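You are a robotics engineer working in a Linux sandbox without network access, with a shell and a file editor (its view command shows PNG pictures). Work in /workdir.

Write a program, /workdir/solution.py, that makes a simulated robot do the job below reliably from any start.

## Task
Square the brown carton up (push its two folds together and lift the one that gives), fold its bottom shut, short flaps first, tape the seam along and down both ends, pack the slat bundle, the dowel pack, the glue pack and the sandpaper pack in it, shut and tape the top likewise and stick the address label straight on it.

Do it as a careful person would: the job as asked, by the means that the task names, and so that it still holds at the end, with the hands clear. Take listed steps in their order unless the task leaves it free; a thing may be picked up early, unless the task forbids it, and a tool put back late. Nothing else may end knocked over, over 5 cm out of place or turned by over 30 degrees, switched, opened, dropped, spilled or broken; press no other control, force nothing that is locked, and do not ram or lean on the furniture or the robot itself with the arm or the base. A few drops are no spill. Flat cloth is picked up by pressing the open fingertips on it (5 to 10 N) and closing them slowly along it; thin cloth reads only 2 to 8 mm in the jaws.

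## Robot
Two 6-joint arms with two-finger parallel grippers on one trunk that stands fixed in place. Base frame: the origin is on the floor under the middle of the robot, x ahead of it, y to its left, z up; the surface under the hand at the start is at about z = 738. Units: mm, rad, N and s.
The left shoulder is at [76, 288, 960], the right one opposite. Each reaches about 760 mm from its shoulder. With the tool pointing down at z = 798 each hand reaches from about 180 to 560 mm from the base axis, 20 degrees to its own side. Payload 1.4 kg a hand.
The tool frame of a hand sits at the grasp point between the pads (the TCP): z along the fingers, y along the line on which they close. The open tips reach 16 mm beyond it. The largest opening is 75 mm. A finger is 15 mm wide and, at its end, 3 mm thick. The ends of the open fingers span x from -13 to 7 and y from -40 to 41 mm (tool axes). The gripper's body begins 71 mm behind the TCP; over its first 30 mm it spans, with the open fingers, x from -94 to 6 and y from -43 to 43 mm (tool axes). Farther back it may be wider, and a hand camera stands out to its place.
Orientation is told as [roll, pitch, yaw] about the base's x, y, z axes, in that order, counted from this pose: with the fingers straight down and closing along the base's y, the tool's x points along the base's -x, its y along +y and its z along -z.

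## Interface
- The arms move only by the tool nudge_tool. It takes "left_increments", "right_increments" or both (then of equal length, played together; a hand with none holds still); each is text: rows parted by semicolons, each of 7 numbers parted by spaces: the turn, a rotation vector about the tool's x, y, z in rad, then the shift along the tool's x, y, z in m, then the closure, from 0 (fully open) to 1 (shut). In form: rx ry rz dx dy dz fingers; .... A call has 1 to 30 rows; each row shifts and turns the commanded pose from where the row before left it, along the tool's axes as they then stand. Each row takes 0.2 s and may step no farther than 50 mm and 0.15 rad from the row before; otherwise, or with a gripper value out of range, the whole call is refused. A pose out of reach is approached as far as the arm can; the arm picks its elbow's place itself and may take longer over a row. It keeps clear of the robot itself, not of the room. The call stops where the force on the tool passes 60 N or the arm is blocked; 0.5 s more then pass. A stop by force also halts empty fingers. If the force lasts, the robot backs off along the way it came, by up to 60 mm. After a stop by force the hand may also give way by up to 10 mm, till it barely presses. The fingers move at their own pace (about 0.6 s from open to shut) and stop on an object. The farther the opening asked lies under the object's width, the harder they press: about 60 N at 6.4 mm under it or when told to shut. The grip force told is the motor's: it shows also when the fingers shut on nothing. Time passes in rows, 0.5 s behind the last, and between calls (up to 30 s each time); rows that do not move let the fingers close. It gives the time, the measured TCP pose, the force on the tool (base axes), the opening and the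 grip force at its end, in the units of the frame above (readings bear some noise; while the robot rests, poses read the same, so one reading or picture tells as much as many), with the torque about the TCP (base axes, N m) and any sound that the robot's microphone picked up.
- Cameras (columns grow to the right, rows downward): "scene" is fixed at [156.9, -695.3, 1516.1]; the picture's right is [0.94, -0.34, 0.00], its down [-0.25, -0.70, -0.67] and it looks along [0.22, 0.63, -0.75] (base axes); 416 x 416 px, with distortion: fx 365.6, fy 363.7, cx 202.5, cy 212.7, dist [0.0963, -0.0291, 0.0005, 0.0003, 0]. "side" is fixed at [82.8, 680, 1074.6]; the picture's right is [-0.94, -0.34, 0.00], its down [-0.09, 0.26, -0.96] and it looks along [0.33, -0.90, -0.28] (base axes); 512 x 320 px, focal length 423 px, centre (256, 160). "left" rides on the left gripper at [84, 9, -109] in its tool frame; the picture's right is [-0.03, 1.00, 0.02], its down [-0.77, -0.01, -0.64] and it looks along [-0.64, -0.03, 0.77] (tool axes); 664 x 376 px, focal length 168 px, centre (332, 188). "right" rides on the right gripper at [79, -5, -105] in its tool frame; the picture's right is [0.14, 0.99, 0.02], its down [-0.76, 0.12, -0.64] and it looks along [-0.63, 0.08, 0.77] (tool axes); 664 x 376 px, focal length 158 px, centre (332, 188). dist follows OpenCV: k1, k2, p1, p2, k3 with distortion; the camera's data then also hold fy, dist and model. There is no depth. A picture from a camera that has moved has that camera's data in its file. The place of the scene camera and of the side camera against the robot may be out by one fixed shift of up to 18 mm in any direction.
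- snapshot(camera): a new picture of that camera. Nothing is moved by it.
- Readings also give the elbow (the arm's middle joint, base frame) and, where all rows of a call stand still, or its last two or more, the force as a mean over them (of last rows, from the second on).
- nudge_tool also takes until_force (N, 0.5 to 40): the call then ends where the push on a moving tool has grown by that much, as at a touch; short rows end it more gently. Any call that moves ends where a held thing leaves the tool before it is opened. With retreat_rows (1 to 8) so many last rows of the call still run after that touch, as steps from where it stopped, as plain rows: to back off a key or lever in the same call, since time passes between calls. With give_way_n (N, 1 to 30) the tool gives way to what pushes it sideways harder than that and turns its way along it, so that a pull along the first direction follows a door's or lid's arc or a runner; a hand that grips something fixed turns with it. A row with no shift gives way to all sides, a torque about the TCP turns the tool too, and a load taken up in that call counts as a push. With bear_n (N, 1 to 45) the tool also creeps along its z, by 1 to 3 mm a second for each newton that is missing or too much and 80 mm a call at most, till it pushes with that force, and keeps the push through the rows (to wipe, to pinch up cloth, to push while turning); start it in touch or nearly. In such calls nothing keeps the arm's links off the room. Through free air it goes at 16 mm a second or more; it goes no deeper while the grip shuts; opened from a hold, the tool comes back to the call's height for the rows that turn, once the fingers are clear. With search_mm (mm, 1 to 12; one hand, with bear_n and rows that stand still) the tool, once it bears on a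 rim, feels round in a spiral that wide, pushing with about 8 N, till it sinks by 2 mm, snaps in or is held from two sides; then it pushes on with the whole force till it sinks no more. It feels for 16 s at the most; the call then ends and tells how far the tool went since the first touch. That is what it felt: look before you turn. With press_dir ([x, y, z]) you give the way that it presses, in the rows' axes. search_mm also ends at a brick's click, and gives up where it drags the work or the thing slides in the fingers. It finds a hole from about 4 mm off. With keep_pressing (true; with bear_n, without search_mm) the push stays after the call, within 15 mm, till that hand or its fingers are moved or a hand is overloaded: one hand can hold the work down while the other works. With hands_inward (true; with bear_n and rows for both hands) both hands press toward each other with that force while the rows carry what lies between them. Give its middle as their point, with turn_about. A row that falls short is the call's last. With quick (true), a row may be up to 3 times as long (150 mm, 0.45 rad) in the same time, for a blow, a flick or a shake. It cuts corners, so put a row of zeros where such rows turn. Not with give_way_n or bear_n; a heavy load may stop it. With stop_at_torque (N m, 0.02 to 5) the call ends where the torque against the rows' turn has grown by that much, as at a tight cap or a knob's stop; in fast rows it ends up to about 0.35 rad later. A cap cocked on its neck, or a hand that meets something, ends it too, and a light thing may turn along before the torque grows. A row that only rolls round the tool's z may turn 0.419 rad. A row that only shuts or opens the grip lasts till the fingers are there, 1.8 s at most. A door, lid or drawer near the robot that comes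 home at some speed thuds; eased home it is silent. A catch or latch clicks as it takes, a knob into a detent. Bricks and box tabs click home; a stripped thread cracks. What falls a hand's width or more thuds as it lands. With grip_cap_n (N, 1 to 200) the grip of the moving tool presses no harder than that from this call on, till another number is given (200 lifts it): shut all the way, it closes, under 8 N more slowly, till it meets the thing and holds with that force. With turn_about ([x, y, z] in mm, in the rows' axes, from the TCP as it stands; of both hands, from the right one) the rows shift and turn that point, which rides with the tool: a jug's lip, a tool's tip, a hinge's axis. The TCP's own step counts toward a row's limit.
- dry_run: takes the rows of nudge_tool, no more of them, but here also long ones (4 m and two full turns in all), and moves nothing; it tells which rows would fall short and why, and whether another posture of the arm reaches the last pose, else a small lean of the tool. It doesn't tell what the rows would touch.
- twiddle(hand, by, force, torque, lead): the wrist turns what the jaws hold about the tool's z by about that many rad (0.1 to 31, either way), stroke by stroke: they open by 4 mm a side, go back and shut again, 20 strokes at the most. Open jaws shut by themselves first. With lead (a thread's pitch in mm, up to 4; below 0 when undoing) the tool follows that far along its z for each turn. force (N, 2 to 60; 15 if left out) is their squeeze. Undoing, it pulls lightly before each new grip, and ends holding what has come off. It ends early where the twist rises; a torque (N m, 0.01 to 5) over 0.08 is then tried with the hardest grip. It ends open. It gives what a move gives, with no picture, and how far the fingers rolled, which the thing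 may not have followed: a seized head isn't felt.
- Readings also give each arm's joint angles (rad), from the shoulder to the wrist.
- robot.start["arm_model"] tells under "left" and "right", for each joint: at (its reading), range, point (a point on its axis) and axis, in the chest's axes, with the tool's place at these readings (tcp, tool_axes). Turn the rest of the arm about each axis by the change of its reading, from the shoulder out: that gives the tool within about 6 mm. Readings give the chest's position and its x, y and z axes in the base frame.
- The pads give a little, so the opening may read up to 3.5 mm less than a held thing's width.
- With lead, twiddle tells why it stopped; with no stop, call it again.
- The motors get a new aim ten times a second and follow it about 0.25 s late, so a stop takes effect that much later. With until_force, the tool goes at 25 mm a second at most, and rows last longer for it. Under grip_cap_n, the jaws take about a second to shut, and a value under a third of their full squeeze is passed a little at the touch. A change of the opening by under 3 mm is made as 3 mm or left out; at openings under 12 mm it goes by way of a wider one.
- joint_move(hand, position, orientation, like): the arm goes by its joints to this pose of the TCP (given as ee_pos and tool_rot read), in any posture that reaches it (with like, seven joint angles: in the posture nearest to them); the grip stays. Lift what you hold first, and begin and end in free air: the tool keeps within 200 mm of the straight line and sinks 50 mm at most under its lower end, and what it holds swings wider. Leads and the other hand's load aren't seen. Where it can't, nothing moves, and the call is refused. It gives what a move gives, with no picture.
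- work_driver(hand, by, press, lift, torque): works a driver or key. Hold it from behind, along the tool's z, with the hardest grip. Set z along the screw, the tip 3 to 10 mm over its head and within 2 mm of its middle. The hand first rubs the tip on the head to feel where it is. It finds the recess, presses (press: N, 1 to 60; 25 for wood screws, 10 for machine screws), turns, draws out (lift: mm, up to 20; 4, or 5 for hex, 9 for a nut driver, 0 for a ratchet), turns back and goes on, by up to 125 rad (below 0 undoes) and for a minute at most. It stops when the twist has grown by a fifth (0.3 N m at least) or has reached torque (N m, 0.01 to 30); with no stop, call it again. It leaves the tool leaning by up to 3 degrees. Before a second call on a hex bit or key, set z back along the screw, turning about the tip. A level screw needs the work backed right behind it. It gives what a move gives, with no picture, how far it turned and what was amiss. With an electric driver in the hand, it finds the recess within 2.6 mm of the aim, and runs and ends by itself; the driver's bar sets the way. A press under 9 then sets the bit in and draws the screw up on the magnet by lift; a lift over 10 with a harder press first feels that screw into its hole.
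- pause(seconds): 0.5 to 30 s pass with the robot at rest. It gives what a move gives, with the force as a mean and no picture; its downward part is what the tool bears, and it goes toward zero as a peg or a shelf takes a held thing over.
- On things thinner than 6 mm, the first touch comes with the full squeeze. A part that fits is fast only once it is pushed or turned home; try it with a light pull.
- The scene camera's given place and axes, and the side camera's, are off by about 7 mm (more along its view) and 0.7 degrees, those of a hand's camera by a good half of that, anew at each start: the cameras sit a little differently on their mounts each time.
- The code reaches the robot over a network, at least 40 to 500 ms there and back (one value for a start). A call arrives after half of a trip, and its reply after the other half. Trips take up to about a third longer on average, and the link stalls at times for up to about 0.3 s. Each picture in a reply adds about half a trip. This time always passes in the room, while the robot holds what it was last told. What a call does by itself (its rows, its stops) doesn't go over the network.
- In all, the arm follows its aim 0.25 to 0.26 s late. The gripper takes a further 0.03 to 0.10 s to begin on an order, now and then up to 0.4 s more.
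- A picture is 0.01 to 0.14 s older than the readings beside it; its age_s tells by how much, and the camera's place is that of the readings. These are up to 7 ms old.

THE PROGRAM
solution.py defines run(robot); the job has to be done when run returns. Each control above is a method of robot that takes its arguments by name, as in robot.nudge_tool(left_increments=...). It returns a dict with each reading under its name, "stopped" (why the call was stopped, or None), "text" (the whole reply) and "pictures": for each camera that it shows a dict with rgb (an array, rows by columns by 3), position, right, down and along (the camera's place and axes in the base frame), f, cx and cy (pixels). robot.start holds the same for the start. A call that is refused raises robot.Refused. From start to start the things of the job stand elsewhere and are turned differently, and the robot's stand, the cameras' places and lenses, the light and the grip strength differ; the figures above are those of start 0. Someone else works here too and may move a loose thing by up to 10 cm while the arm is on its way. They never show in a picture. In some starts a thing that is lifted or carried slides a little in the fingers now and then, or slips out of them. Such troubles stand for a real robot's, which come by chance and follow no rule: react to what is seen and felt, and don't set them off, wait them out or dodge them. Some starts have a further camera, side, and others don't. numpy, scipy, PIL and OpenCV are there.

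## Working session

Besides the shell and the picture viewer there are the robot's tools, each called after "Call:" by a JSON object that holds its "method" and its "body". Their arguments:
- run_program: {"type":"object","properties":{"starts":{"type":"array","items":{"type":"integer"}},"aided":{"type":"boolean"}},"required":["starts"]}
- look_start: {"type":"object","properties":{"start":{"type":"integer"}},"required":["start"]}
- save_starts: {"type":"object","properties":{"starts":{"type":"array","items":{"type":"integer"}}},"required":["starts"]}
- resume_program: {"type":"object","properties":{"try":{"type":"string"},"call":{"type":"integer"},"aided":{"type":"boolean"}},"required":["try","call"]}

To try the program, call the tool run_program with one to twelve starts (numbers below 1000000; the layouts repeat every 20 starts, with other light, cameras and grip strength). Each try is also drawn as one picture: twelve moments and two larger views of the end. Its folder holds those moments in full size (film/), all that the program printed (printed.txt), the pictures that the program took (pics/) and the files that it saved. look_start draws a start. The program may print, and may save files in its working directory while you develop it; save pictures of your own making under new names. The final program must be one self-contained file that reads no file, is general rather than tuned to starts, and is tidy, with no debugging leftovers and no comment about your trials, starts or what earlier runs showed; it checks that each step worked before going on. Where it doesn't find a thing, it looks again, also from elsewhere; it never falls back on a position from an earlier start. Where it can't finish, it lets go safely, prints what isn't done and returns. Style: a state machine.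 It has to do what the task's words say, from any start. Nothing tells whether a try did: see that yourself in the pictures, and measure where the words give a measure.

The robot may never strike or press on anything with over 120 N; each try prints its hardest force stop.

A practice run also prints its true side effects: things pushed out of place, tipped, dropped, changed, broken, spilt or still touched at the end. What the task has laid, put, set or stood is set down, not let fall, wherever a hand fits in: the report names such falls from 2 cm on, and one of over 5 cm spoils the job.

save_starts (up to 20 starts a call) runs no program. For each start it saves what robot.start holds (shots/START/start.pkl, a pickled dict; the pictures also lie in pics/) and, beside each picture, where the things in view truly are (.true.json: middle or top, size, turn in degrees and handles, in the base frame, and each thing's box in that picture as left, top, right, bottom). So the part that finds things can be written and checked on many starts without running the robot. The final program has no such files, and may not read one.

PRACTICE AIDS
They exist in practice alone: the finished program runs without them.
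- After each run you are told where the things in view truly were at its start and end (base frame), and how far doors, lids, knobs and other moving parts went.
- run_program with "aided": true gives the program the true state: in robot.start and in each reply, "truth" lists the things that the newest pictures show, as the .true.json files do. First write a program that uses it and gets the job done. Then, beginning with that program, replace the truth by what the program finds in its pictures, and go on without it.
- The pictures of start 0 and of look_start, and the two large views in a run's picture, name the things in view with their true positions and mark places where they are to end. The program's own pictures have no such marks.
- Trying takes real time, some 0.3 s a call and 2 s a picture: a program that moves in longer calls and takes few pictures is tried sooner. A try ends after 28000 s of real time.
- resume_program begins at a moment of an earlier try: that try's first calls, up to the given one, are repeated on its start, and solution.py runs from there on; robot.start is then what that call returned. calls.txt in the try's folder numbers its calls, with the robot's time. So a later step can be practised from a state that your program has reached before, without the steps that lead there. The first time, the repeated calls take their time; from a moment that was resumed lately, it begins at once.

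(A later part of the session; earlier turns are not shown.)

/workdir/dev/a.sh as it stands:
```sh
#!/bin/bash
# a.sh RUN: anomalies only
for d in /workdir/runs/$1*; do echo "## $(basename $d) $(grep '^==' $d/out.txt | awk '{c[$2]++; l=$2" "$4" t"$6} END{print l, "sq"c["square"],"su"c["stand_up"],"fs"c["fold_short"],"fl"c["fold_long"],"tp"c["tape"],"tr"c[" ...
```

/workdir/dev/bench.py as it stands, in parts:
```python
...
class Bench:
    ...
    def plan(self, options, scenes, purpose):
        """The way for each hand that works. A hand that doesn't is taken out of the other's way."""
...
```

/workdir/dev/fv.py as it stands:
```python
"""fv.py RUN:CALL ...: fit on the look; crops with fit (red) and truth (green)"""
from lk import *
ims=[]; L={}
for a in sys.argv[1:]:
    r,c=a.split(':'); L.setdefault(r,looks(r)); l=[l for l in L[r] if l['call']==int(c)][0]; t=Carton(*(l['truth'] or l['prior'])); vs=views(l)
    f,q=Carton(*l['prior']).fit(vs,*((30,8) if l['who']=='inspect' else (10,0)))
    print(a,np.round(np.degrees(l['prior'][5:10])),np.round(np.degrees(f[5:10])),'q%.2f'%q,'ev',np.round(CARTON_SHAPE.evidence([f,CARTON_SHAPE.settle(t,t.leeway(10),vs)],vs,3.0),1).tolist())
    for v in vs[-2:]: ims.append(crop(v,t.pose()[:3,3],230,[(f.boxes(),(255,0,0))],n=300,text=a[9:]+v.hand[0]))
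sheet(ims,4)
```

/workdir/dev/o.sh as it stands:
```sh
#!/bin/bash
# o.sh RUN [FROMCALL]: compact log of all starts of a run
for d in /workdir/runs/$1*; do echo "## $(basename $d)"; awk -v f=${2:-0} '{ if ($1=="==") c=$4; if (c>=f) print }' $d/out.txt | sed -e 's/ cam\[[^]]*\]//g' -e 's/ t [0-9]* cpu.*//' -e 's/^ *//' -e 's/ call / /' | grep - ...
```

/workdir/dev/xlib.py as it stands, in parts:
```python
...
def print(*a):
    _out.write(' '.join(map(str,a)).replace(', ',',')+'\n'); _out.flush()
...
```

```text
truly, at the start (base frame, mm): brown carton middle [439.0, -19.0, 733.0], turned -77.0 degrees; slat bundle middle [536.0, 250.0, 743.0], turned 13.0 degrees; brown carton inside top [395.0, -29.0, 819.0], turned -77.0 degrees; dowel pack middle [442.0, 365.0, 747.0], turned 151.0 degrees; glue pack middle [664.0, 61.0, 748.0], turned -7.0 degrees; sandpaper pack middle [597.0, 364.0, 743.0], turned -3.0 degrees; address label middle [686.0, -184.0, 806.0], turned -77.0 degrees; brown carton front bottom flap middle [347.0, -40.0, 733.0], turned to 0.0 degrees (shut 90.0, open 0.0); brown carton back bottom flap middle [385.0, -206.0, 742.0], turned to 0.0 degrees (shut 90.0, open 0.0); brown carton left bottom flap middle [343.0, -5.0, 740.0], turned to 0.0 degrees (shut 90.0, open 0.0); brown carton right bottom flap middle [397.0, -239.0, 736.0], turned to -0.0 degrees (shut 90.0, open 0.0); brown carton back wall middle [477.0, -185.0, 742.0], turned to 178.0 degrees (shut 90.0, open 0.0); brown carton left wall middle [431.0, 15.0, 740.0], turned to 2.0 degrees (shut 90.0, open 0.0); brown carton right wall middle [485.0, -220.0, 736.0], turned to 2.0 degrees (shut 90.0, open 0.0); brown carton front top flap middle [530.0, 2.0, 733.0], turned to 0.0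 degrees (shut 90.0, open 0.0); brown carton left top flap middle [518.0, 35.0, 740.0], turned to 0.0 degrees (shut 90.0, open 0.0)
truly, at the end (base frame, mm): brown carton middle [458.0, 29.0, 783.0], turned -65.0 degrees; slat bundle middle [427.0, 11.0, 750.0], turned 114.0 degrees; brown carton inside top [380.0, -8.0, 739.0], turned -65.0 degrees; dowel pack middle [343.0, -3.0, 778.0], turned -64.0 degrees; glue pack middle [404.0, 26.0, 779.0], turned 118.0 degrees; sandpaper pack middle [344.0, -4.0, 749.0], turned 116.0 degrees; address label middle [338.0, -26.0, 836.0], turned 25.0 degrees; red tape gun middle [550.0, -431.0, 760.0], turned 10.0 degrees; brown carton right top flap middle [413.0, -79.0, 830.0], turned to 89.9 degrees (shut 90.0, open 0.0); brown carton right wall middle [432.0, -118.0, 783.0], turned to 89.9 degrees (shut 90.0, open 0.0); brown carton left wall middle [327.0, 102.0, 783.0], turned to 89.9 degrees (shut 90.0, open 0.0); brown carton left top flap middle [346.0, 63.0, 830.0], turned to 89.9 degrees (shut 90.0, open 0.0)
truly, parts that move: brown carton front bottom flap turns from 90 (shut) to 0 (open) degrees: 0 at the start, -5.2 to 90.4 on the way, 90 at the end; brown carton back bottom flap turns from 90 (shut) to 0 (open) degrees: 0 at the start, -22.9 to 90.5 on the way, 90 at the end; brown carton left bottom flap turns from 90 (shut) to 0 (open) degrees: 0 at the start, 0 to 160.2 on the way, 89.7 at the end; brown carton right bottom flap turns from 90 (shut) to 0 (open) degrees: -0 at the start, -0 to 162.2 on the way, 89.7 at the end; brown carton back wall turns from 90 (shut) to 0 (open) degrees: 178 at the start, 45 to 178 on the way, 90.1 at the end; brown carton left wall turns from 90 (shut) to 0 (open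) degrees: 2 at the start, 2 to 135 on the way, 89.9 at the end; brown carton right wall turns from 90 (shut) to 0 (open) degrees: 2 at the start, 2 to 135 on the way, 89.9 at the end; brown carton front top flap turns from 90 (shut) to 0 (open) degrees: 0 at the start, -2.3 to 90.3 on the way, 90.2 at the end
clear space: the move ended early: stopped in row 5 (left hand): the held thing left the tool; the commanded pose is now the measured one
tape: the move ended early: stopped in row 7 (right hand): the held thing left the tool; the commanded pose is now the measured one

start 156: the program ran to its end; ended at 1230 s after 644 calls; force stops 0; side effects: none; picture: runs/087_start156/film.png
truly, at the start (base frame, mm): brown carton middle [458.0, 64.0, 751.0], turned -84.0 degrees; slat bundle middle [666.0, 217.0, 761.0], turned 110.0 degrees; brown carton inside top [413.0, 60.0, 838.0], turned -84.0 degrees; dowel pack middle [344.0, 250.0, 764.0], turned -29.0 degrees; glue pack middle [313.0, 464.0, 765.0], turned 139.0 degrees; sandpaper pack middle [551.0, 298.0, 761.0], turned 119.0 degrees; address label middle [631.0, -311.0, 824.0], turned -101.0 degrees; brown carton back bottom flap middle [381.0, -114.0, 761.0], turned to 0.0 degrees (shut 90.0, open 0.0); brown carton front bottom flap middle [364.0, 55.0, 751.0], turned to 0.0 degrees (shut 90.0, open 0.0); brown carton left bottom flap middle [365.0, 90.0, 758.0], turned to 0.0 degrees (shut 90.0, open 0.0); brown carton back wall middle [474.0, -105.0, 761.0], turned to 178.0 degrees (shut 90.0, open 0.0); brown carton left wall middle [454.0, 99.0, 758.0], turned to 2.0 degrees (shut 90.0, open 0.0); brown carton left top flap middle [544.0, 108.0, 758.0], turned to 0.0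 degrees (shut 90.0, open 0.0); brown carton front top flap middle [551.0, 73.0, 751.0], turned to 0.0 degrees (shut 90.0, open 0.0); brown carton back top flap middle [568.0, -96.0, 761.0], turned to 0.0 degrees (shut 90.0, open 0.0); red tape gun middle [417.0, -335.0, 778.0], turned -16.0 degrees
truly, at the end (base frame, mm): brown carton middle [523.0, -19.0, 886.0], turned 84.0 degrees; slat bundle middle [485.0, 479.0, 761.0], turned 141.0 degrees; brown carton inside top [436.0, -10.0, 930.0], turned 84.0 degrees; dowel pack middle [282.0, 577.0, 764.0], turned 79.0 degrees; glue pack middle [302.0, 477.0, 765.0], turned 180.0 degrees; sandpaper pack middle [552.0, 298.0, 761.0], turned 118.0 degrees; address label middle [631.0, -311.0, 824.0], turned -101.0 degrees; red tape gun middle [360.0, -339.0, 778.0], turned -66.0 degrees; brown carton left wall middle [423.0, -131.0, 886.0], turned to 89.9 degrees (shut 90.0, open 0.0); brown carton left bottom flap middle [428.0, -88.0, 932.0], turned to 90.0 degrees (shut 90.0, open 0.0); brown carton right wall middle [449.0, 111.0, 886.0], turned to 89.9 degrees (shut 90.0, open 0.0); brown carton right bottom flap middle [445.0, 68.0, 932.0], turned to 90.4 degrees (shut 90.0, open 0.0); brown carton left top flap middle [423.0, -131.0, 796.0], turned to 0.5 degrees (shut 90.0, open 0.0); label feeder middle [657.0, -316.0, 787.0], turned -101.0 degrees; brown carton right top flap middle [449.0, 110.0, 796.0], turned to 1.4 degrees (shut 90.0, open 0.0); brown carton back bottom flap middle [393.0, -5.0, 936.0], turned to 90.2 degrees (shut 90.0, open 0.0)
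truly, parts that move: brown carton back bottom flap turns from 90 (shut) to 0 (open) degrees: 0 at the start, -17.6 to 90.3 on the way, 90.2 at the end; brown carton front bottom flap turns from 90 (shut) to 0 (open) degrees: 0 at the start, -8.4 to 90.3 on the way, 90.2 at the end; brown carton left bottom flap turns from 90 (shut) to 0 (open) degrees: 0 at the start, 0 to 139 on the way, 90 at the end; brown carton back wall turns from 90 (shut) to 0 (open) degrees: 178 at the start, 45 to 178 on the way, 90.1 at the end; brown carton left wall turns from 90 (shut) to 0 (open) degrees: 2 at the start, 2 to 135 on the way, 89.9 at the end; brown carton left top flap turns from 90 (shut) to 0 (open) degrees: 0 at the start, 0 to 2.5 on the way, 0.5 at the end; brown carton front top flap turns from 90 (shut) to 0 (open) degrees: 0 at the start, 0 to 2.4 on the way, 1.3 at the end; brown carton back top flap turns from 90 (shut) to 0 (open) degrees: 0 at the start, -1 to 4.9 on the way, 0.6 at the end
tip over: there is no room to push it along
tip over: there is no room to push it along
tip over: there is no room to push it along
tip over: there is no room to push it along
tip over: there is no room to push it along
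tip over: there is no room to push it along
Not done: packing it, shutting and taping its top, sticking the label on

start 158: the program ran to its end; ended at 1865 s after 916 calls; force stops 0; side effects: none; picture: runs/087_start158/film.png
truly, at the start (base frame, mm): brown carton middle [313.0, -82.0, 738.0], turned -69.0 degrees; slat bundle middle [371.0, 151.0, 747.0], turned -11.0 degrees; brown carton inside top [271.0, -98.0, 824.0], turned -69.0 degrees; dowel pack middle [588.0, 211.0, 752.0], turned 19.0 degrees; glue pack middle [579.0, -119.0, 753.0], turned 175.0 degrees; sandpaper pack middle [370.0, 251.0, 748.0], turned -121.0 degrees; address label middle [584.0, -389.0, 811.0], turned -97.0 degrees; brown carton left top flap middle [384.0, -16.0, 744.0], turned to 0.0 degrees (shut 90.0, open 0.0); brown carton left wall middle [300.0, -49.0, 744.0], turned to 2.0 degrees (shut 90.0, open 0.0); brown carton back bottom flap middle [288.0, -274.0, 747.0], turned to 0.0 degrees (shut 90.0, open 0.0); brown carton back wall middle [375.0, -240.0, 747.0], turned to 178.0 degrees (shut 90.0, open 0.0); brown carton front bottom flap middle [226.0, -116.0, 738.0], turned to 0.0 degrees (shut 90.0, open 0.0); brown carton left bottom flap middle [216.0, -82.0, 744.0], turned to 0.0 degrees (shut 90.0, open 0.0); brown carton front top flap middle [400.0, -48.0, 738.0], turned to 0.0 degrees (shut 90.0, open 0.0); brown carton back top flap middle [462.0, -206.0, 747.0], turned to 0.0 degrees (shut 90.0, open 0.0); red tape gun middle [329.0, -494.0, 765.0], turned 8.0 degrees
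truly, at the end (base frame, mm): brown carton middle [470.0, 21.0, 788.0], turned -70.0 degrees; slat bundle middle [425.0, 14.0, 755.0], turned 108.0 degrees; brown carton inside top [388.0, -8.0, 744.0], turned -70.0 degrees; dowel pack middle [356.0, 4.0, 783.0], turned 109.0 degrees; glue pack middle [423.0, 2.0, 784.0], turned -71.0 degrees; sandpaper pack middle [357.0, 6.0, 755.0], turned -71.0 degrees; address label middle [345.0, -17.0, 841.0], turned 20.0 degrees; red tape gun middle [334.0, -501.0, 765.0], turned 17.0 degrees; label feeder middle [610.0, -393.0, 773.0], turned -97.0 degrees; brown carton right wall middle [430.0, -123.0, 788.0], turned to 89.9 degrees (shut 90.0, open 0.0); brown carton right top flap middle [415.0, -82.0, 835.0], turned to 89.9 degrees (shut 90.0, open 0.0); brown carton left wall middle [347.0, 106.0, 788.0], turned to 89.9 degrees (shut 90.0, open 0.0); brown carton left top flap middle [361.0, 65.0, 835.0], turned to 89.9 degrees (shut 90.0, open 0.0)
truly, parts that move: brown carton left top flap turns from 90 (shut) to 0 (open) degrees: 0 at the start, 0 to 105.8 on the way, 89.9 at the end; brown carton left wall turns from 90 (shut) to 0 (open) degrees: 2 at the start, 2 to 135 on the way, 89.9 at the end; brown carton back bottom flap turns from 90 (shut) to 0 (open) degrees: 0 at the start, -16.6 to 90.3 on the way, 90 at the end; brown carton back wall turns from 90 (shut) to 0 (open) degrees: 178 at the start, 45 to 178 on the way, 90.1 at the end; brown carton front bottom flap turns from 90 (shut) to 0 (open) degrees: 0 at the start, 0 to 90.3 on the way, 90 at the end; brown carton left bottom flap turns from 90 (shut) to 0 (open) degrees: 0 at the start, 0 to 130 on the way, 89.7 at the end; brown carton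 front top flap turns from 90 (shut) to 0 (open) degrees: 0 at the start, -0.7 to 90.3 on the way, 90.2 at the end; brown carton back top flap turns from 90 (shut) to 0 (open) degrees: 0 at the start, -20 to 90.3 on the way, 90.2 at the end
```

```bash
cd /workdir/dev; ./a.sh 087 6
```

```text
## 087_start123 withdraw 953 t2020 sq2 su15 fs11 fl10 tp4 tr6 to3 DONE
## 087_start140 withdraw 921 t1807 sq2 su14 fs11 fl10 tp4 tr6 to3 DONE
## 087_start144 withdraw 952 t1782 sq2 su15 fs12 fl10 tp4 tr6 to3 DONE
T 113 clear_space the move ended early: stopped in row 5 (left hand): the held thing left the tool; the commanded pose is now the measured one 32 <gen
T 117 recover the glue pack has slipped out 32 let_go>put_down
## 087_start146 withdraw 953 t2069 sq2 su17 fs14 fl10 tp4 tr6 to3 DONE
tape [73 71 64 53 37 18 50 43] unseen 0 [228 -60 205] BARE
tape [73 71 63 55 34 14 50 43] unseen 0 [229 -54 206] BARE
## 087_start147 stand_up 646 t1498 sq2 su32 fs10 fl tp tr to STOP stand_up
174 inspect C(342 58 y-85 p0 s-1|3 -2 1 2) q0.11 !! FAILED !! true C(423 -2 y-115 p0 s18|0 -5 0 1) 
276 inspect C(335 -40 y-44 p0 s14|21 1 64 -4) q0.67 !! true C(336 -41 y-44 p0 s15|22 -8 15 -2) 
280 glance C(336 -40 y-45 p0 s14|22 -2 66 -4) q0.44 !! true C(336 -41 y-44 p0 s15|22 -8 15 -2) 
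289 inspect C(377 -31 y-65 p0 s4|21 -8 80 -2) q0.62 !! true C(378 -31 y-65 p0 s5|22 -6 15 -1) 
294 glance C(378 -34 y-65 p0 s5|20 -9 75 0) q0.79 !! true C(378 -32 y-65 p0 s6|22 -6 20 -1) 
325 inspect C(342 -68 y-45 p0 s14|38 -10 57 -10) q0.65 !! true C(339 -70 y-44 p0 s14|39 -9 16 -2) 
## 087_start148 withdraw 968 t2304 sq2 su14 fs11 fl12 tp5 tr6 to3 DONE
## 087_start149 withdraw 966 t1800 sq2 su17 fs12 fl11 tp4 tr6 to2 DONE
T 104 clear_space the move ended early: out of reach 20 <genexpr>>shift_pack>carry_aside>put_down>move>play>play
## 087_start150 withdraw 1022 t2082 sq2 su17 fs12 fl11 tp4 tr6 to3 DONE
T 32 survey the leaflet isn't found 0 take_stock>take_stock>find_all
T 71 clear_space the slat bundle has moved 67 <genexpr>>shift_pack>carry_aside>pick>check_on
## 087_start152 withdraw 1016 t1919 sq2 su17 fs12 fl10 tp5 tr6 to3 DONE
T 56 clear_space the move ended early: stopped in row 5 (left hand): the held thing left the tool; the commanded pose is now the measured one 64 <gene
T 809 tape the move ended early: stopped in row 7 (right hand): the held thing left the tool; the commanded pose is now the measured one 18 pick>move>
## 087_start154 give_up 536 t1040 sq2 su8 fs6 fl5 tp1 tr to DONE
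T 40 clear_space the move ended early: stopped in row 6 (left hand): the held thing left the tool; the commanded pose is now the measured one 45 <gene
132 glance C(205 -224 y-119 p90 s95|0 0 0 0) q0.84 !! true C(206 -216 y-120 p90 s88|0 0 0 0) 
T 135 lay_out the fingers have come down on something 13 slide_carton>shove>feel_table
148 glance C(205 -218 y-121 p90 s86|0 0 -1 0) q0.23 !! FAILED
T 148 lay_out the carton has moved 34 slide_carton>shove>check>glance
T 426 ready_gun the tape gun has moved 48 shift_gun>pick>check_on
## 087_start156 give_up 640 t1215 sq2 su15 fs7 fl5 tp2 tr3 to9 DONE
594 inspect C(370 -6 y-94 p90 s0|0 0 0 0) q0.27 !! FAILED !! true C(436 -10 y-96 p0 s0|90 90 90 90) 
T 598 tip_over there is no room to push it along 0 slide_carton>shove>plan>plan
T 605 tip_over there is no room to push it along 0 slide_carton>shove>plan>plan
T 612 tip_over there is no room to push it along 0 slide_carton>shove>plan>plan
T 619 tip_over there is no room to push it along 0 slide_carton>shove>plan>plan
T 626 tip_over there is no room to push it along 0 slide_carton>shove>plan>plan
## 087_start158 withdraw 914 t1852 sq2 su15 fs12 fl10 tp4 tr6 to3 DONE
```

```bash
cd /workdir/dev; ./o.sh 087_start147 140 | sed -n 1,62p | grep -v '^== stand_up' | cut -c1-140; ./o.sh 087_start156 545 | head -32 | cut -c1-150
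```

```text
## 087_start147
== square 159
159 plan move the carton 31 r az54 tilt77
174 inspect C(342 58 y-85 p0 s-1|3 -2 1 2) q0.11 !! FAILED !! true C(423 -2 y-115 p0 s18|0 -5 0 1) 
178 inspect C(424 -3 y-116 p0 s17|2 -5 4 0) q0.37
178 plan move the carton 29 r az64 tilt30
191 inspect C(404 0 y-81 p0 s18|1 -4 -2 3) q0.59
192 plan move the carton 29 l az-87 tilt30
205 inspect C(381 -13 y-66 p0 s25|2 -8 -2 4) q0.69
== fold_short 205
206 plan crease a flap 21 r az-2 tilt45
222 inspect C(400 -6 y-75 p0 s15|23 -11 -3 3) q0.67
223 plan move the carton 30 l az-81 tilt30
236 inspect C(384 -9 y-64 p0 s17|23 -11 -1 3) q0.67
== fold_short 236
238 plan crease a flap 17 r az7 tilt45
254 inspect C(384 -10 y-67 p0 s15|23 -10 16 -3) q0.75
== fold_short 254
254 plan fold the flaps 27 l az-65 tilt50 r az58 tilt60
push 33 F2.0 -> 31 r56 slid 0
push 48 F3.2 -> 46 r53 slid 0
push 63 F4.2 -> 70 r42 slid 0
push 87 F3.9 -> 84 r42 slid 0
push 101 F5.3 -> 89 r43 slid 0
push 102 F7.7 -> 88 r44 slid 0
push 102 F10.4 -> 90 r43 slid 0
push 102 F12.0 -> 89 r44 slid 0
push 102 F12.0 -> 89 r44 slid 0
276 inspect C(335 -40 y-44 p0 s14|21 1 64 -4) q0.67 !! true C(336 -41 y-44 p0 s15|22 -8 15 -2) 
276 plan move the carton 29 l az-43 tilt30
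289 inspect C(377 -31 y-65 p0 s4|21 -8 80 -2) q0.62 !! true C(378 -31 y-65 p0 s5|22 -6 15 -1) 
== fold_short 289
289 plan fold the flaps 27 l az-26 tilt30 r az65 tilt50
push 38 F2.0 -> 34 r57 slid 1
push 51 F3.5 -> 48 r57 slid 0
push 65 F4.6 -> 57 r57 slid 0
push 74 F6.6 -> 61 r58 slid 0
push 78 F9.2 -> 63 r58 slid 0
push 80 F12.0 -> 63 r58 slid 0
push 80 F12.0 -> 64 r58 slid 0
push 81 F12.0 -> 64 r58 slid 0
push 81 F12.0 -> 65 r58 slid 0
310 inspect C(378 -36 y-64 p0 s5|40 -10 16 -1) q0.78
== fold_short 310
310 plan fold the flaps 27 l az-65 tilt50 r az58 tilt60
push 33 F2.0 -> 27 r55 slid 0
push 44 F3.7 -> 37 r43 slid 0
push 54 F5.4 -> 55 r31 slid 1
push 72 F6.1 -> 97 r19 slid 4
325 inspect C(342 -68 y-45 p0 s14|38 -10 57 -10) q0.65 !! true C(339 -70 y-44 p0 s14|39 -9 16 -2) 
326 plan move the carton 29 l az-54 tilt46
## 087_start156
== check_tape 558
562 inspect C(380 -6 y-71 p0 s-1|90 90 90 90) q0.52
tape [66 67 65 65 66 66 46 50] unseen 0 [256 -173 136] 
== tip_over 564
564 plan push it along 28 l az-36 tilt20 r az36 tilt20
578 inspect C(382 -8 y-93 p0 s1|90 90 90 90) q0.48
== tip_over 578
578 plan turn the carton over 31 l az-98 tilt50 r az82 tilt50
pads [-9 -64 76] [9 64 76]
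peek 588 axis 26 C(382 -7 y-97 p0 s0|90 90 91 90) TILT 26  [341 96 264] [315 -101 257]
span 246.74150975569347 246.17858206661788
594 inspect C(370 -6 y-94 p90 s0|0 0 0 0) q0.27 !! FAILED !! true C(436 -10 y-96 p0 s0|90 90 90 90) 
598 inspect C(436 -9 y-96 p0 s0|90 90 90 90) q0.56
== tip_over 598
TROUBLE 598 tip_over there is no room to push it along 0 slide_carton>shove>plan>plan
peek 599 axis 0 C(436 -10 y-96 p0 s0|90 90 90 90)  [543 163 220] [476 -206 172]
== recover 599
605 inspect C(436 -9 y-96 p0 s0|90 90 90 90) q0.65
== tip_over 605
TROUBLE 605 tip_over there is no room to push it along 0 slide_carton>shove>plan>plan
peek 606 axis 0 C(436 -10 y-96 p0 s0|90 90 90 90)  [567 179 199] [496 -143 317]
== recover 606
612 inspect C(436 -9 y-96 p0 s0|90 90 90 90) q0.66
== tip_over 612
TROUBLE 612 tip_over there is no room to push it along 0 slide_carton>shove>plan>plan
peek 613 axis 0 C(436 -10 y-96 p0 s0|90 90 90 90)  [567 179 201] [469 -114 262]
== recover 613
619 inspect C(436 -9 y-96 p0 s0|90 90 90 90) q0.67
== tip_over 619
TROUBLE 619 tip_over there is no room to push it along 0 slide_carton>shove>plan>plan
peek 620 axis 0 C(436 -10 y-96 p0 s0|90 90 90 90)  [566 179 200] [468 -116 259]
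```

```bash
cd /workdir/dev; cat carton.py
```

```text
# ---------------------------------------------------------------- the carton
SQUARE = math.pi / 2
REACH_OF_WALL, HINGE_HEIGHT, FLAP, TOP = (122.0, 87.0), (46.5, 50.5), 86.0, 52.5


class Carton(NamedTuple):
    """Its x runs along the seam and its z toward the end in work. That end points up, or sideways at a square pitch.

    The sides are numbered round z from +x, so 0 and 2 bear the short flaps. A flap's angle grows as it is folded in."""
    x: float
    y: float
    floor: float
    yaw: float
    pitch: float = 0.0
    shear: float = 0.0
    flap0: float = 0.0
    flap1: float = 0.0
    flap2: float = 0.0
    flap3: float = 0.0
    other_flaps: float = 0.0

    def angle(self, side):
        return self[6 + side]

    def is_shut(self):
        return min(self.flap1, self.flap3) > rad(80)

    def folded(self, sides, angle):
        return self._replace(**{f"flap{side}": angle for side in sides})

    def moved(self, place):
        return self._replace(x=place[..., 0, 3], y=place[..., 1, 3], yaw=yaw_of(place))

    def place(self):
        return placed(self.x, self.y, self.floor, self.yaw)

    def lowest_edge(self):
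        """How far the edge that it is tipped over lies beside its middle and under it."""
        aside, under = REACH_OF_WALL[1] * np.cos(self.shear) + 2, TOP + (FLAP - 2) * np.cos(self.other_flaps)
        return under * np.sin(self.pitch) - aside * np.cos(self.pitch), aside * np.sin(self.pitch) + under * np.cos(self.pitch)

    def foot(self):
        return placed(0, self.lowest_edge()[0], 0)

    def off_the_trunk(self):
        (trunk, half), rim = TRUNK[0], apply(self.pose(), [(x, -89, z) for x in (-124, 124) for z in range(-50, 141, 10)])
        front, _, top = trunk[:3, 3] + half + 14
        return self._replace(x=self.x + np.minimum(front - rim[:, 0], 2 * (top - rim[:, 2]) + 20).max(initial=0))

    def pose(self):
        return placed(self.x, self.y, self.floor + self.lowest_edge()[1], self.yaw) @ about(0, self.pitch)

    def hinge(self, side, angle=0.0):
        """The pose of a flap at this angle: x out of its outer face, z from the middle of the hinge to its edge."""
        reach, height = REACH_OF_WALL[side % 2], HINGE_HEIGHT[side % 2]
        wall = (placed(reach * np.sin(self.shear), reach * np.cos(self.shear), height, SQUARE) if side % 2
                else placed(reach, 0, height, -self.shear))
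        return self.pose() @ about(2, math.pi * (side // 2)) @ wall @ about(1, -angle)

    def boxes(self, without=()):
        boxes = []
        for side in range(4):
            hinge, width, height = self.hinge(side), REACH_OF_WALL[1 - side % 2], HINGE_HEIGHT[side % 2]
            flap = vec(2, width - 4, FLAP / 2)
            boxes += [(hinge @ placed(0, 0, -height), vec(2, width, height)),
                      (hinge @ placed(0, 0, -2 * height) @ about(1, self.other_flaps) @ placed(0, 0, -FLAP / 2), flap)]
            if side not in without:
                boxes.append((hinge @ about(1, -self.angle(side)) @ placed(0, 0, FLAP / 2), flap))
        return boxes

    def leeway(self, reach):
        """How far each of its values may be off, if its place may be off by reach mm."""
        shear = 0.02 if self.other_flaps else min(reach / 90, 0.4) if self.pitch else 0.06
        flaps = 0.0 if self.is_shut() else 0.03 if self.shear > rad(30) else 0.14
        return vec(reach, reach, 1.5, reach / 200, 0, shear, *[flaps] * 4, 0)

    def fit(self, views, reach, tries):
        """The carton near this one that fits the views best, and how well. With tries, its place and flaps are searched for."""
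        rng, shape = np.random.default_rng(0), CARTON_SHAPE

        def best(rows, lead):
            """The first row, which is the expected one, unless the views speak for another by more than its lead."""
            return Carton(*rows[np.argmax(shape.evidence(rows, views, 3.0)[0] + lead * np.eye(len(rows))[0])])._replace(floor=self.floor)

        starts = self + self.leeway(reach) * rng.normal(size=(tries, len(self))) * (np.arange(len(self)) < 6)
        if self.pitch and not self.other_flaps:
            starts[::2, 5] = np.radians(rng.uniform(0, 88, len(starts[::2])))
        carton = best([shape.settle(self, self.leeway(10), views)] + [shape.settle(start, self.leeway(40), views, (9, 6, 3.5, 2)) for start in starts], 2)
        for side in () if not tries or carton.shear > rad(30) else (1,) if self.pitch else (1, 3, 0, 2):
            if side % 2 or max(carton.flap1, carton.flap3) < rad(15):
                carton = best([carton] + [carton.folded([side], rad(angle)) for angle in range(*((-42, 95) if side % 2 else (-12, 115)), 6)], 12)
        carton = Carton(*shape.settle(carton, self.leeway(10), views, (1.7, 1)))
        own = [shape.evidence([shape.settle(carton, 4.0 * (np.arange(len(self)) < 3), [view], (2, 1))], [view]) for view in views]
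        total, seen = np.sum(own, 0)[:, 0]
        return carton._replace(floor=self.floor), total / (seen + 8)


def carton_panels(rows):
    poses, halves = zip(*Carton(*rows.T).boxes())
    return np.stack(poses, 1), np.tile(halves, (len(rows), 1, 1))


CARTON_SHAPE = Shape(carton_panels, Carton(0, 0, 0, 0), tint(5.7, 3.5), 16, True)
```

```bash
cd /workdir/dev; cat > q5.py <<'E'
import re,glob
rows=[]
for f in sorted(glob.glob('/workdir/runs/0[78]*/out.txt')):
    t=open(f).read()
    if '== square' not in t or '== fold_short' not in t: continue
    a=t.index('== stand_up'); b=t.index('== fold_short')
    C=r'inspect C\((-?\d+) (-?\d+) y(-?\d+) p(\d+) s(-?\d+)\|[^)]*\) q[\d.]+(?! !! FAILED)(?:\n| )'
    s0=re.findall(C,t[:a])[-1]; after=re.findall(C,t[a:b]); plan=re.findall(r'plan move the carton (\d+) (\w) az(-?\d+) tilt(\d+)',t[a:b])
    e=t.find('== fold_long'); seg=t[b:e if e>0 else None]; sh=[m[4] for m in re.findall(C,seg)]
    if after: rows.append((abs(int(after[-1][4])),f[14:26].split('/')[0],'lying',s0[:3],'s',s0[4],' '.join(plan[0][1:]),'->',[(m[2],m[4]) for m in after],'fs',seg.count('== fold_short'),' '.join(sh[:9])))
rows.sort(); print(len(rows),[r[0] for r in rows])
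for r in rows[-16:]: print(*[str(x).replace("'",'') for x in r[1:]])
import collections; print(collections.Counter((r[6][0],r[0]>7) for r in rows))
print([(r[3],r[6],r[0]) for r in rows if r[6][0]=='r'].__str__().replace("'",''))
E
python3 q5.py; grep -h -A1 "pads \[" /workdir/runs/0{71,73,83,87}*/out.txt | grep -o "axis [0-9]*" | cut -c6- | sort -n | tr '\n' ' '
```

```text
55 [0, 0, 0, 1, 1, 2, 2, 2, 2, 2, 3, 3, 3, 3, 4, 4, 4, 4, 5, 5, 5, 5, 6, 7, 7, 8, 8, 8, 9, 9, 9, 9, 10, 10, 11, 11, 11, 11, 12, 12, 12, 12, 12, 13, 13, 13, 13, 14, 15, 15, 15, 15, 17, 17, 25]
083_start131 lying (377, 77, -91) s -1 l -35 64 -> [(-67, 12)] fs 6 11 5 7 2 3 3
083_start133 lying (304, 180, -88) s 0 r 65 76 -> [(-81, 11), (-65, -14), (-63, -17), (-65, 4), (-65, 12)] fs 6 10 6 2 1 1
087_start149 lying (378, 76, -90) s -0 l -34 65 -> [(-66, 12)] fs 6 11 7 7 2 2 2 2
087_start154 lying (373, 84, -89) s 0 l -32 67 -> [(-65, 12)] fs 6 12 3 4 1 2 2
073_start111 lying (377, 84, -89) s -0 l -32 65 -> [(-66, 13)] fs 5 12 12 12 12
073_start112 lying (386, 77, -92) s -0 l -36 65 -> [(-75, 10), (-66, 13)] fs 6 11 5 9 2 2 2
083_start139 lying (379, 78, -91) s -1 l -35 66 -> [(-66, 13)] fs 6 11 6 8 2 2 2
083_start154 lying (381, 84, -90) s -0 l -33 67 -> [(-66, 13)] fs 6 12 3 4 1 2 2
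070_start52 lying (391, 88, -91) s 0 l -34 66 -> [(-76, 7), (-63, 7), (-65, 14)] fs 6 12 4 5 1 -4 -2 0
070_start50 lying (382, 89, -89) s 2 l -33 65 -> [(-73, 11), (-67, 15)] fs 8 11 5 5 3 3 2 2 1 -2
070_start54 lying (374, 84, -89) s 0 l -33 66 -> [(-73, 14), (-66, 15)] fs 7 13 7 5 4 1 2 2
071_start95 lying (373, 89, -88) s -0 l -31 66 -> [(-73, 11), (-66, 15)] fs 6 14 7 11 2 2 2
087_start150 lying (377, 96, -90) s 1 l -33 66 -> [(-74, 11), (-66, 15)] fs 7 14 8 10 2 2 2 2 1
073_start117 lying (372, 90, -89) s 0 l -32 66 -> [(-73, 12), (-65, 17)] fs 6 13 6 5 2 3 2
087_start156 lying (386, 181, -86) s 0 r 67 77 -> [(-78, 8), (-66, -12), (-66, 9), (-66, 17)] fs 7 12 11 10 5 10 8 2 2 3
087_start147 lying (395, 92, -99) s 0 r 54 77 -> [(-116, 17), (-81, 18), (-66, 25)] fs 10 15 17 15 14 4 5 14 13 13
Counter({('l', True): 25, ('r', False): 21, ('r', True): 5, ('l', False): 4})
[((392, 134, -91), r 62 76, 0), ((386, 90, -94), r 59 76, 0), ((384, 84, -96), r 57 76, 1), ((382, 78, -97), r 41 71, 1), ((398, 101, -98), r 40 71, 2), ((317, 178, -89), r 64 77, 2), ((392, 140, -91), r 62 77, 2), ((351, 196, -84), r 69 76, 2), ((378, 88, -95), r 43 71, 2), ((346, 172, -89), r 64 76, 3), ((375, 154, -84), r 69 76, 3), ((380, 92, -92), r 46 71, 4), ((391, 77, -99), r 39 72, 4), ((314, 160, -90), r 64 76, 4), ((319, 172, -90), r 64 75, 4), ((378, 90, -94), r 59 76, 5), ((338, 155, -91), r 62 76, 5), ((305, 175, -88), r 65 76, 5), ((342, 157, -91), r 62 77, 5), ((312, 126, -89), r 64 76, 7), ((349, 203, -83), r 70 77, 7), ((395, 137, -91), r 62 76, 8), ((361, 140, -80), r 74 76, 8), ((304, 180, -88), r 65 76, 12), ((386, 181, -86), r 67 77, 17), ((395, 92, -99), r 54 77, 25)]
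```

```bash
cd /workdir/dev; cat > q6.py <<'E'
import re,glob,numpy as np
R=[]
for f in sorted(glob.glob('/workdir/runs/0[78]*/out.txt')):
    t=open(f).read()
    for m in re.finditer(r'glance (C\([^)]*\))[^\n]*\n((?:     push [^\n]*\n)+)[^\n]*inspect (C\([^)]*\))([^\n]*)',t):
        P=np.array(re.findall(r'push (\d+) F([\d.]+) -> (-?\d+) r(\d+)',m[2]),float); R.append((f[14:26].split('/')[0],len(P),P[-1],P[:,3].min(),m[1],m[3],m[4]))
print(len(R),np.percentile([r[3] for r in R],[0,1,2,5,10,50]))
for r in R:
    if r[1]==9 and r[2][2]<r[2][0]-6 or r[3]<40 or 'true' in r[6]: print(r[0],r[1],r[2].tolist(),r[3],r[4][r[4].index(' s'):],r[5][r[5].index(' s'):],r[6][-22:] if 'true' in r[6] else '')
E
python3 q6.py | cut -c1-150 | tail -40; python3 fv.py 087_start147:276 087_start147:289
```

```text
073_start110 9 [92.0, 12.0, 82.0, 63.0] 54.0  s-0|86 20 86 52)  s-0|87 51 87 52) 
073_start113 9 [92.0, 12.0, 84.0, 55.0] 55.0  s-1|82 21 83 17)  s-1|86 21 88 53) 
073_start116 9 [92.0, 12.0, 85.0, 74.0] 58.0  s-0|89 22 86 51)  s-0|88 52 87 53) 
073_start117 9 [95.0, 12.0, 79.0, 57.0] 52.0  s2|24 -9 65 -0)  s3|49 -10 65 -1) 
073_start117 9 [92.0, 12.0, 85.0, 50.0] 50.0  s-0|85 21 83 51)  s-0|87 52 86 51) 
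073_start118 9 [82.0, 12.0, 65.0, 50.0] 49.0  s4|18 -8 21 -0)  s5|40 -11 24 0) 
073_start119 9 [92.0, 12.0, 83.0, 56.0] 56.0  s-0|82 20 82 18)  s-1|90 18 87 51) 
073_start119 9 [92.0, 12.0, 84.0, 65.0] 58.0  s0|91 18 86 51)  s-0|87 51 86 51) 
083_start125 9 [92.0, 12.0, 83.0, 52.0] 52.0  s-1|87 52 87 19)  s-1|87 49 88 53) 
083_start128 9 [92.0, 12.0, 84.0, 62.0] 57.0  s3|93 33 94 42)  s2|93 53 93 41) 
083_start131 9 [92.0, 12.0, 85.0, 61.0] 60.0  s4|88 32 98 42)  s3|91 54 98 41) 
083_start133 9 [92.0, 12.0, 85.0, 65.0] 55.0  s-0|84 28 86 50)  s-0|86 52 86 49) 
083_start137 9 [92.0, 12.0, 85.0, 62.0] 52.0  s-0|87 23 86 51)  s-0|87 52 87 50) 
083_start139 9 [92.0, 12.0, 85.0, 72.0] 59.0  s3|95 25 96 42)  s2|94 52 96 42) 
083_start139 9 [92.0, 12.0, 84.0, 55.0] 55.0  s0|83 19 82 19)  s-1|88 50 86 21) 
083_start139 9 [92.0, 12.0, 84.0, 55.0] 55.0  s-0|88 51 86 19)  s-1|93 50 86 52) 
083_start141 9 [92.0, 12.0, 83.0, 54.0] 54.0  s0|86 21 86 50)  s-0|86 51 85 49) 
083_start142 9 [92.0, 12.0, 85.0, 63.0] 62.0  s2|93 34 98 41)  s1|93 54 98 42) 
083_start154 9 [88.0, 12.0, 71.0, 57.0] 57.0  s4|26 -12 25 -1)  s1|61 -11 25 -1) 
087_start123 9 [92.0, 12.0, 85.0, 59.0] 57.0  s3|92 34 97 43)  s2|93 54 97 41) 
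087_start123 9 [92.0, 12.0, 84.0, 49.0] 48.0  s-0|83 22 84 19)  s-0|89 24 87 53) 
087_start140 9 [92.0, 12.0, 84.0, 61.0] 57.0  s3|92 24 96 42)  s2|92 54 96 41) 
087_start144 9 [92.0, 12.0, 85.0, 61.0] 57.0  s3|97 33 94 36)  s0|99 52 95 40) 
087_start144 9 [92.0, 12.0, 84.0, 56.0] 52.0  s2|99 53 95 34)  s1|98 52 95 53) 
087_start144 9 [92.0, 12.0, 82.0, 43.0] 42.0  s0|84 24 84 20)  s-0|82 23 88 52) 
087_start147 9 [102.0, 12.0, 89.0, 44.0] 42.0  s12|22 -10 16 0)  s14|21 1 64 -4) 4 p0 s15|22 -8 15 -2) 
087_start147 9 [81.0, 12.0, 65.0, 58.0] 57.0  s5|20 -9 75 -0)  s5|40 -10 16 -1) 
087_start147 4 [72.0, 6.1, 97.0, 19.0] 19.0  s4|40 -10 16 -0)  s14|38 -10 57 -10) 4 p0 s14|39 -9 16 -2) 
087_start147 9 [66.0, 12.0, 50.0, 62.0] 59.0  s16|37 -8 58 -7)  s13|47 -15 57 -1)  p0 s13|48 -11 16 -2) 
087_start147 9 [79.0, 12.0, 65.0, 28.0] 28.0  s13|40 -12 15 -3)  s14|39 -11 44 -3)  p0 s15|39 -10 17 -2) 
087_start147 9 [102.0, 12.0, 91.0, 33.0] 29.0  s10|38 -11 16 -1)  s14|35 -4 62 -4)  p0 s15|37 -10 16 -2) 
087_start147 4 [77.0, 5.3, 97.0, 25.0] 25.0  s7|36 -11 17 1)  s7|36 -11 54 1) 36 -10 17 -2) TILT 10 
087_start148 9 [92.0, 12.0, 83.0, 53.0] 53.0  s0|86 41 86 18)  s-0|88 41 87 52) 
087_start148 9 [92.0, 12.0, 83.0, 57.0] 56.0  s1|88 40 86 49)  s-0|88 53 86 51) 
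087_start150 9 [92.0, 12.0, 83.0, 67.0] 58.0  s-0|86 22 87 50)  s-1|87 52 87 50) 
087_start152 8 [92.0, 12.0, 87.0, 39.0] 39.0  s-0|83 19 82 21)  s-0|87 21 87 51) 
087_start152 9 [92.0, 12.0, 84.0, 61.0] 60.0  s-0|87 19 87 51)  s-0|91 51 85 51) 
087_start156 9 [75.0, 12.0, 58.0, 64.0] 60.0  s12|23 -7 24 1)  s8|32 -10 24 2) 
087_start156 9 [92.0, 12.0, 82.0, 55.0] 54.0  s2|88 33 86 41)  s1|91 54 87 40) 
087_start158 9 [92.0, 12.0, 83.0, 61.0] 54.0  s-0|86 21 85 50)  s-0|84 51 86 50) 
087_start147:276 [12 22 -10 54 0] [14 21 1 64 -4] q0.67 ev [[114.1, 121.6], [183.2, 182.8]]
087_start147:289 [14 22 -2 66 -4] [4 21 -8 80 -2] q0.62 ev [[142.0, 149.9], [244.6, 253.6]]
```

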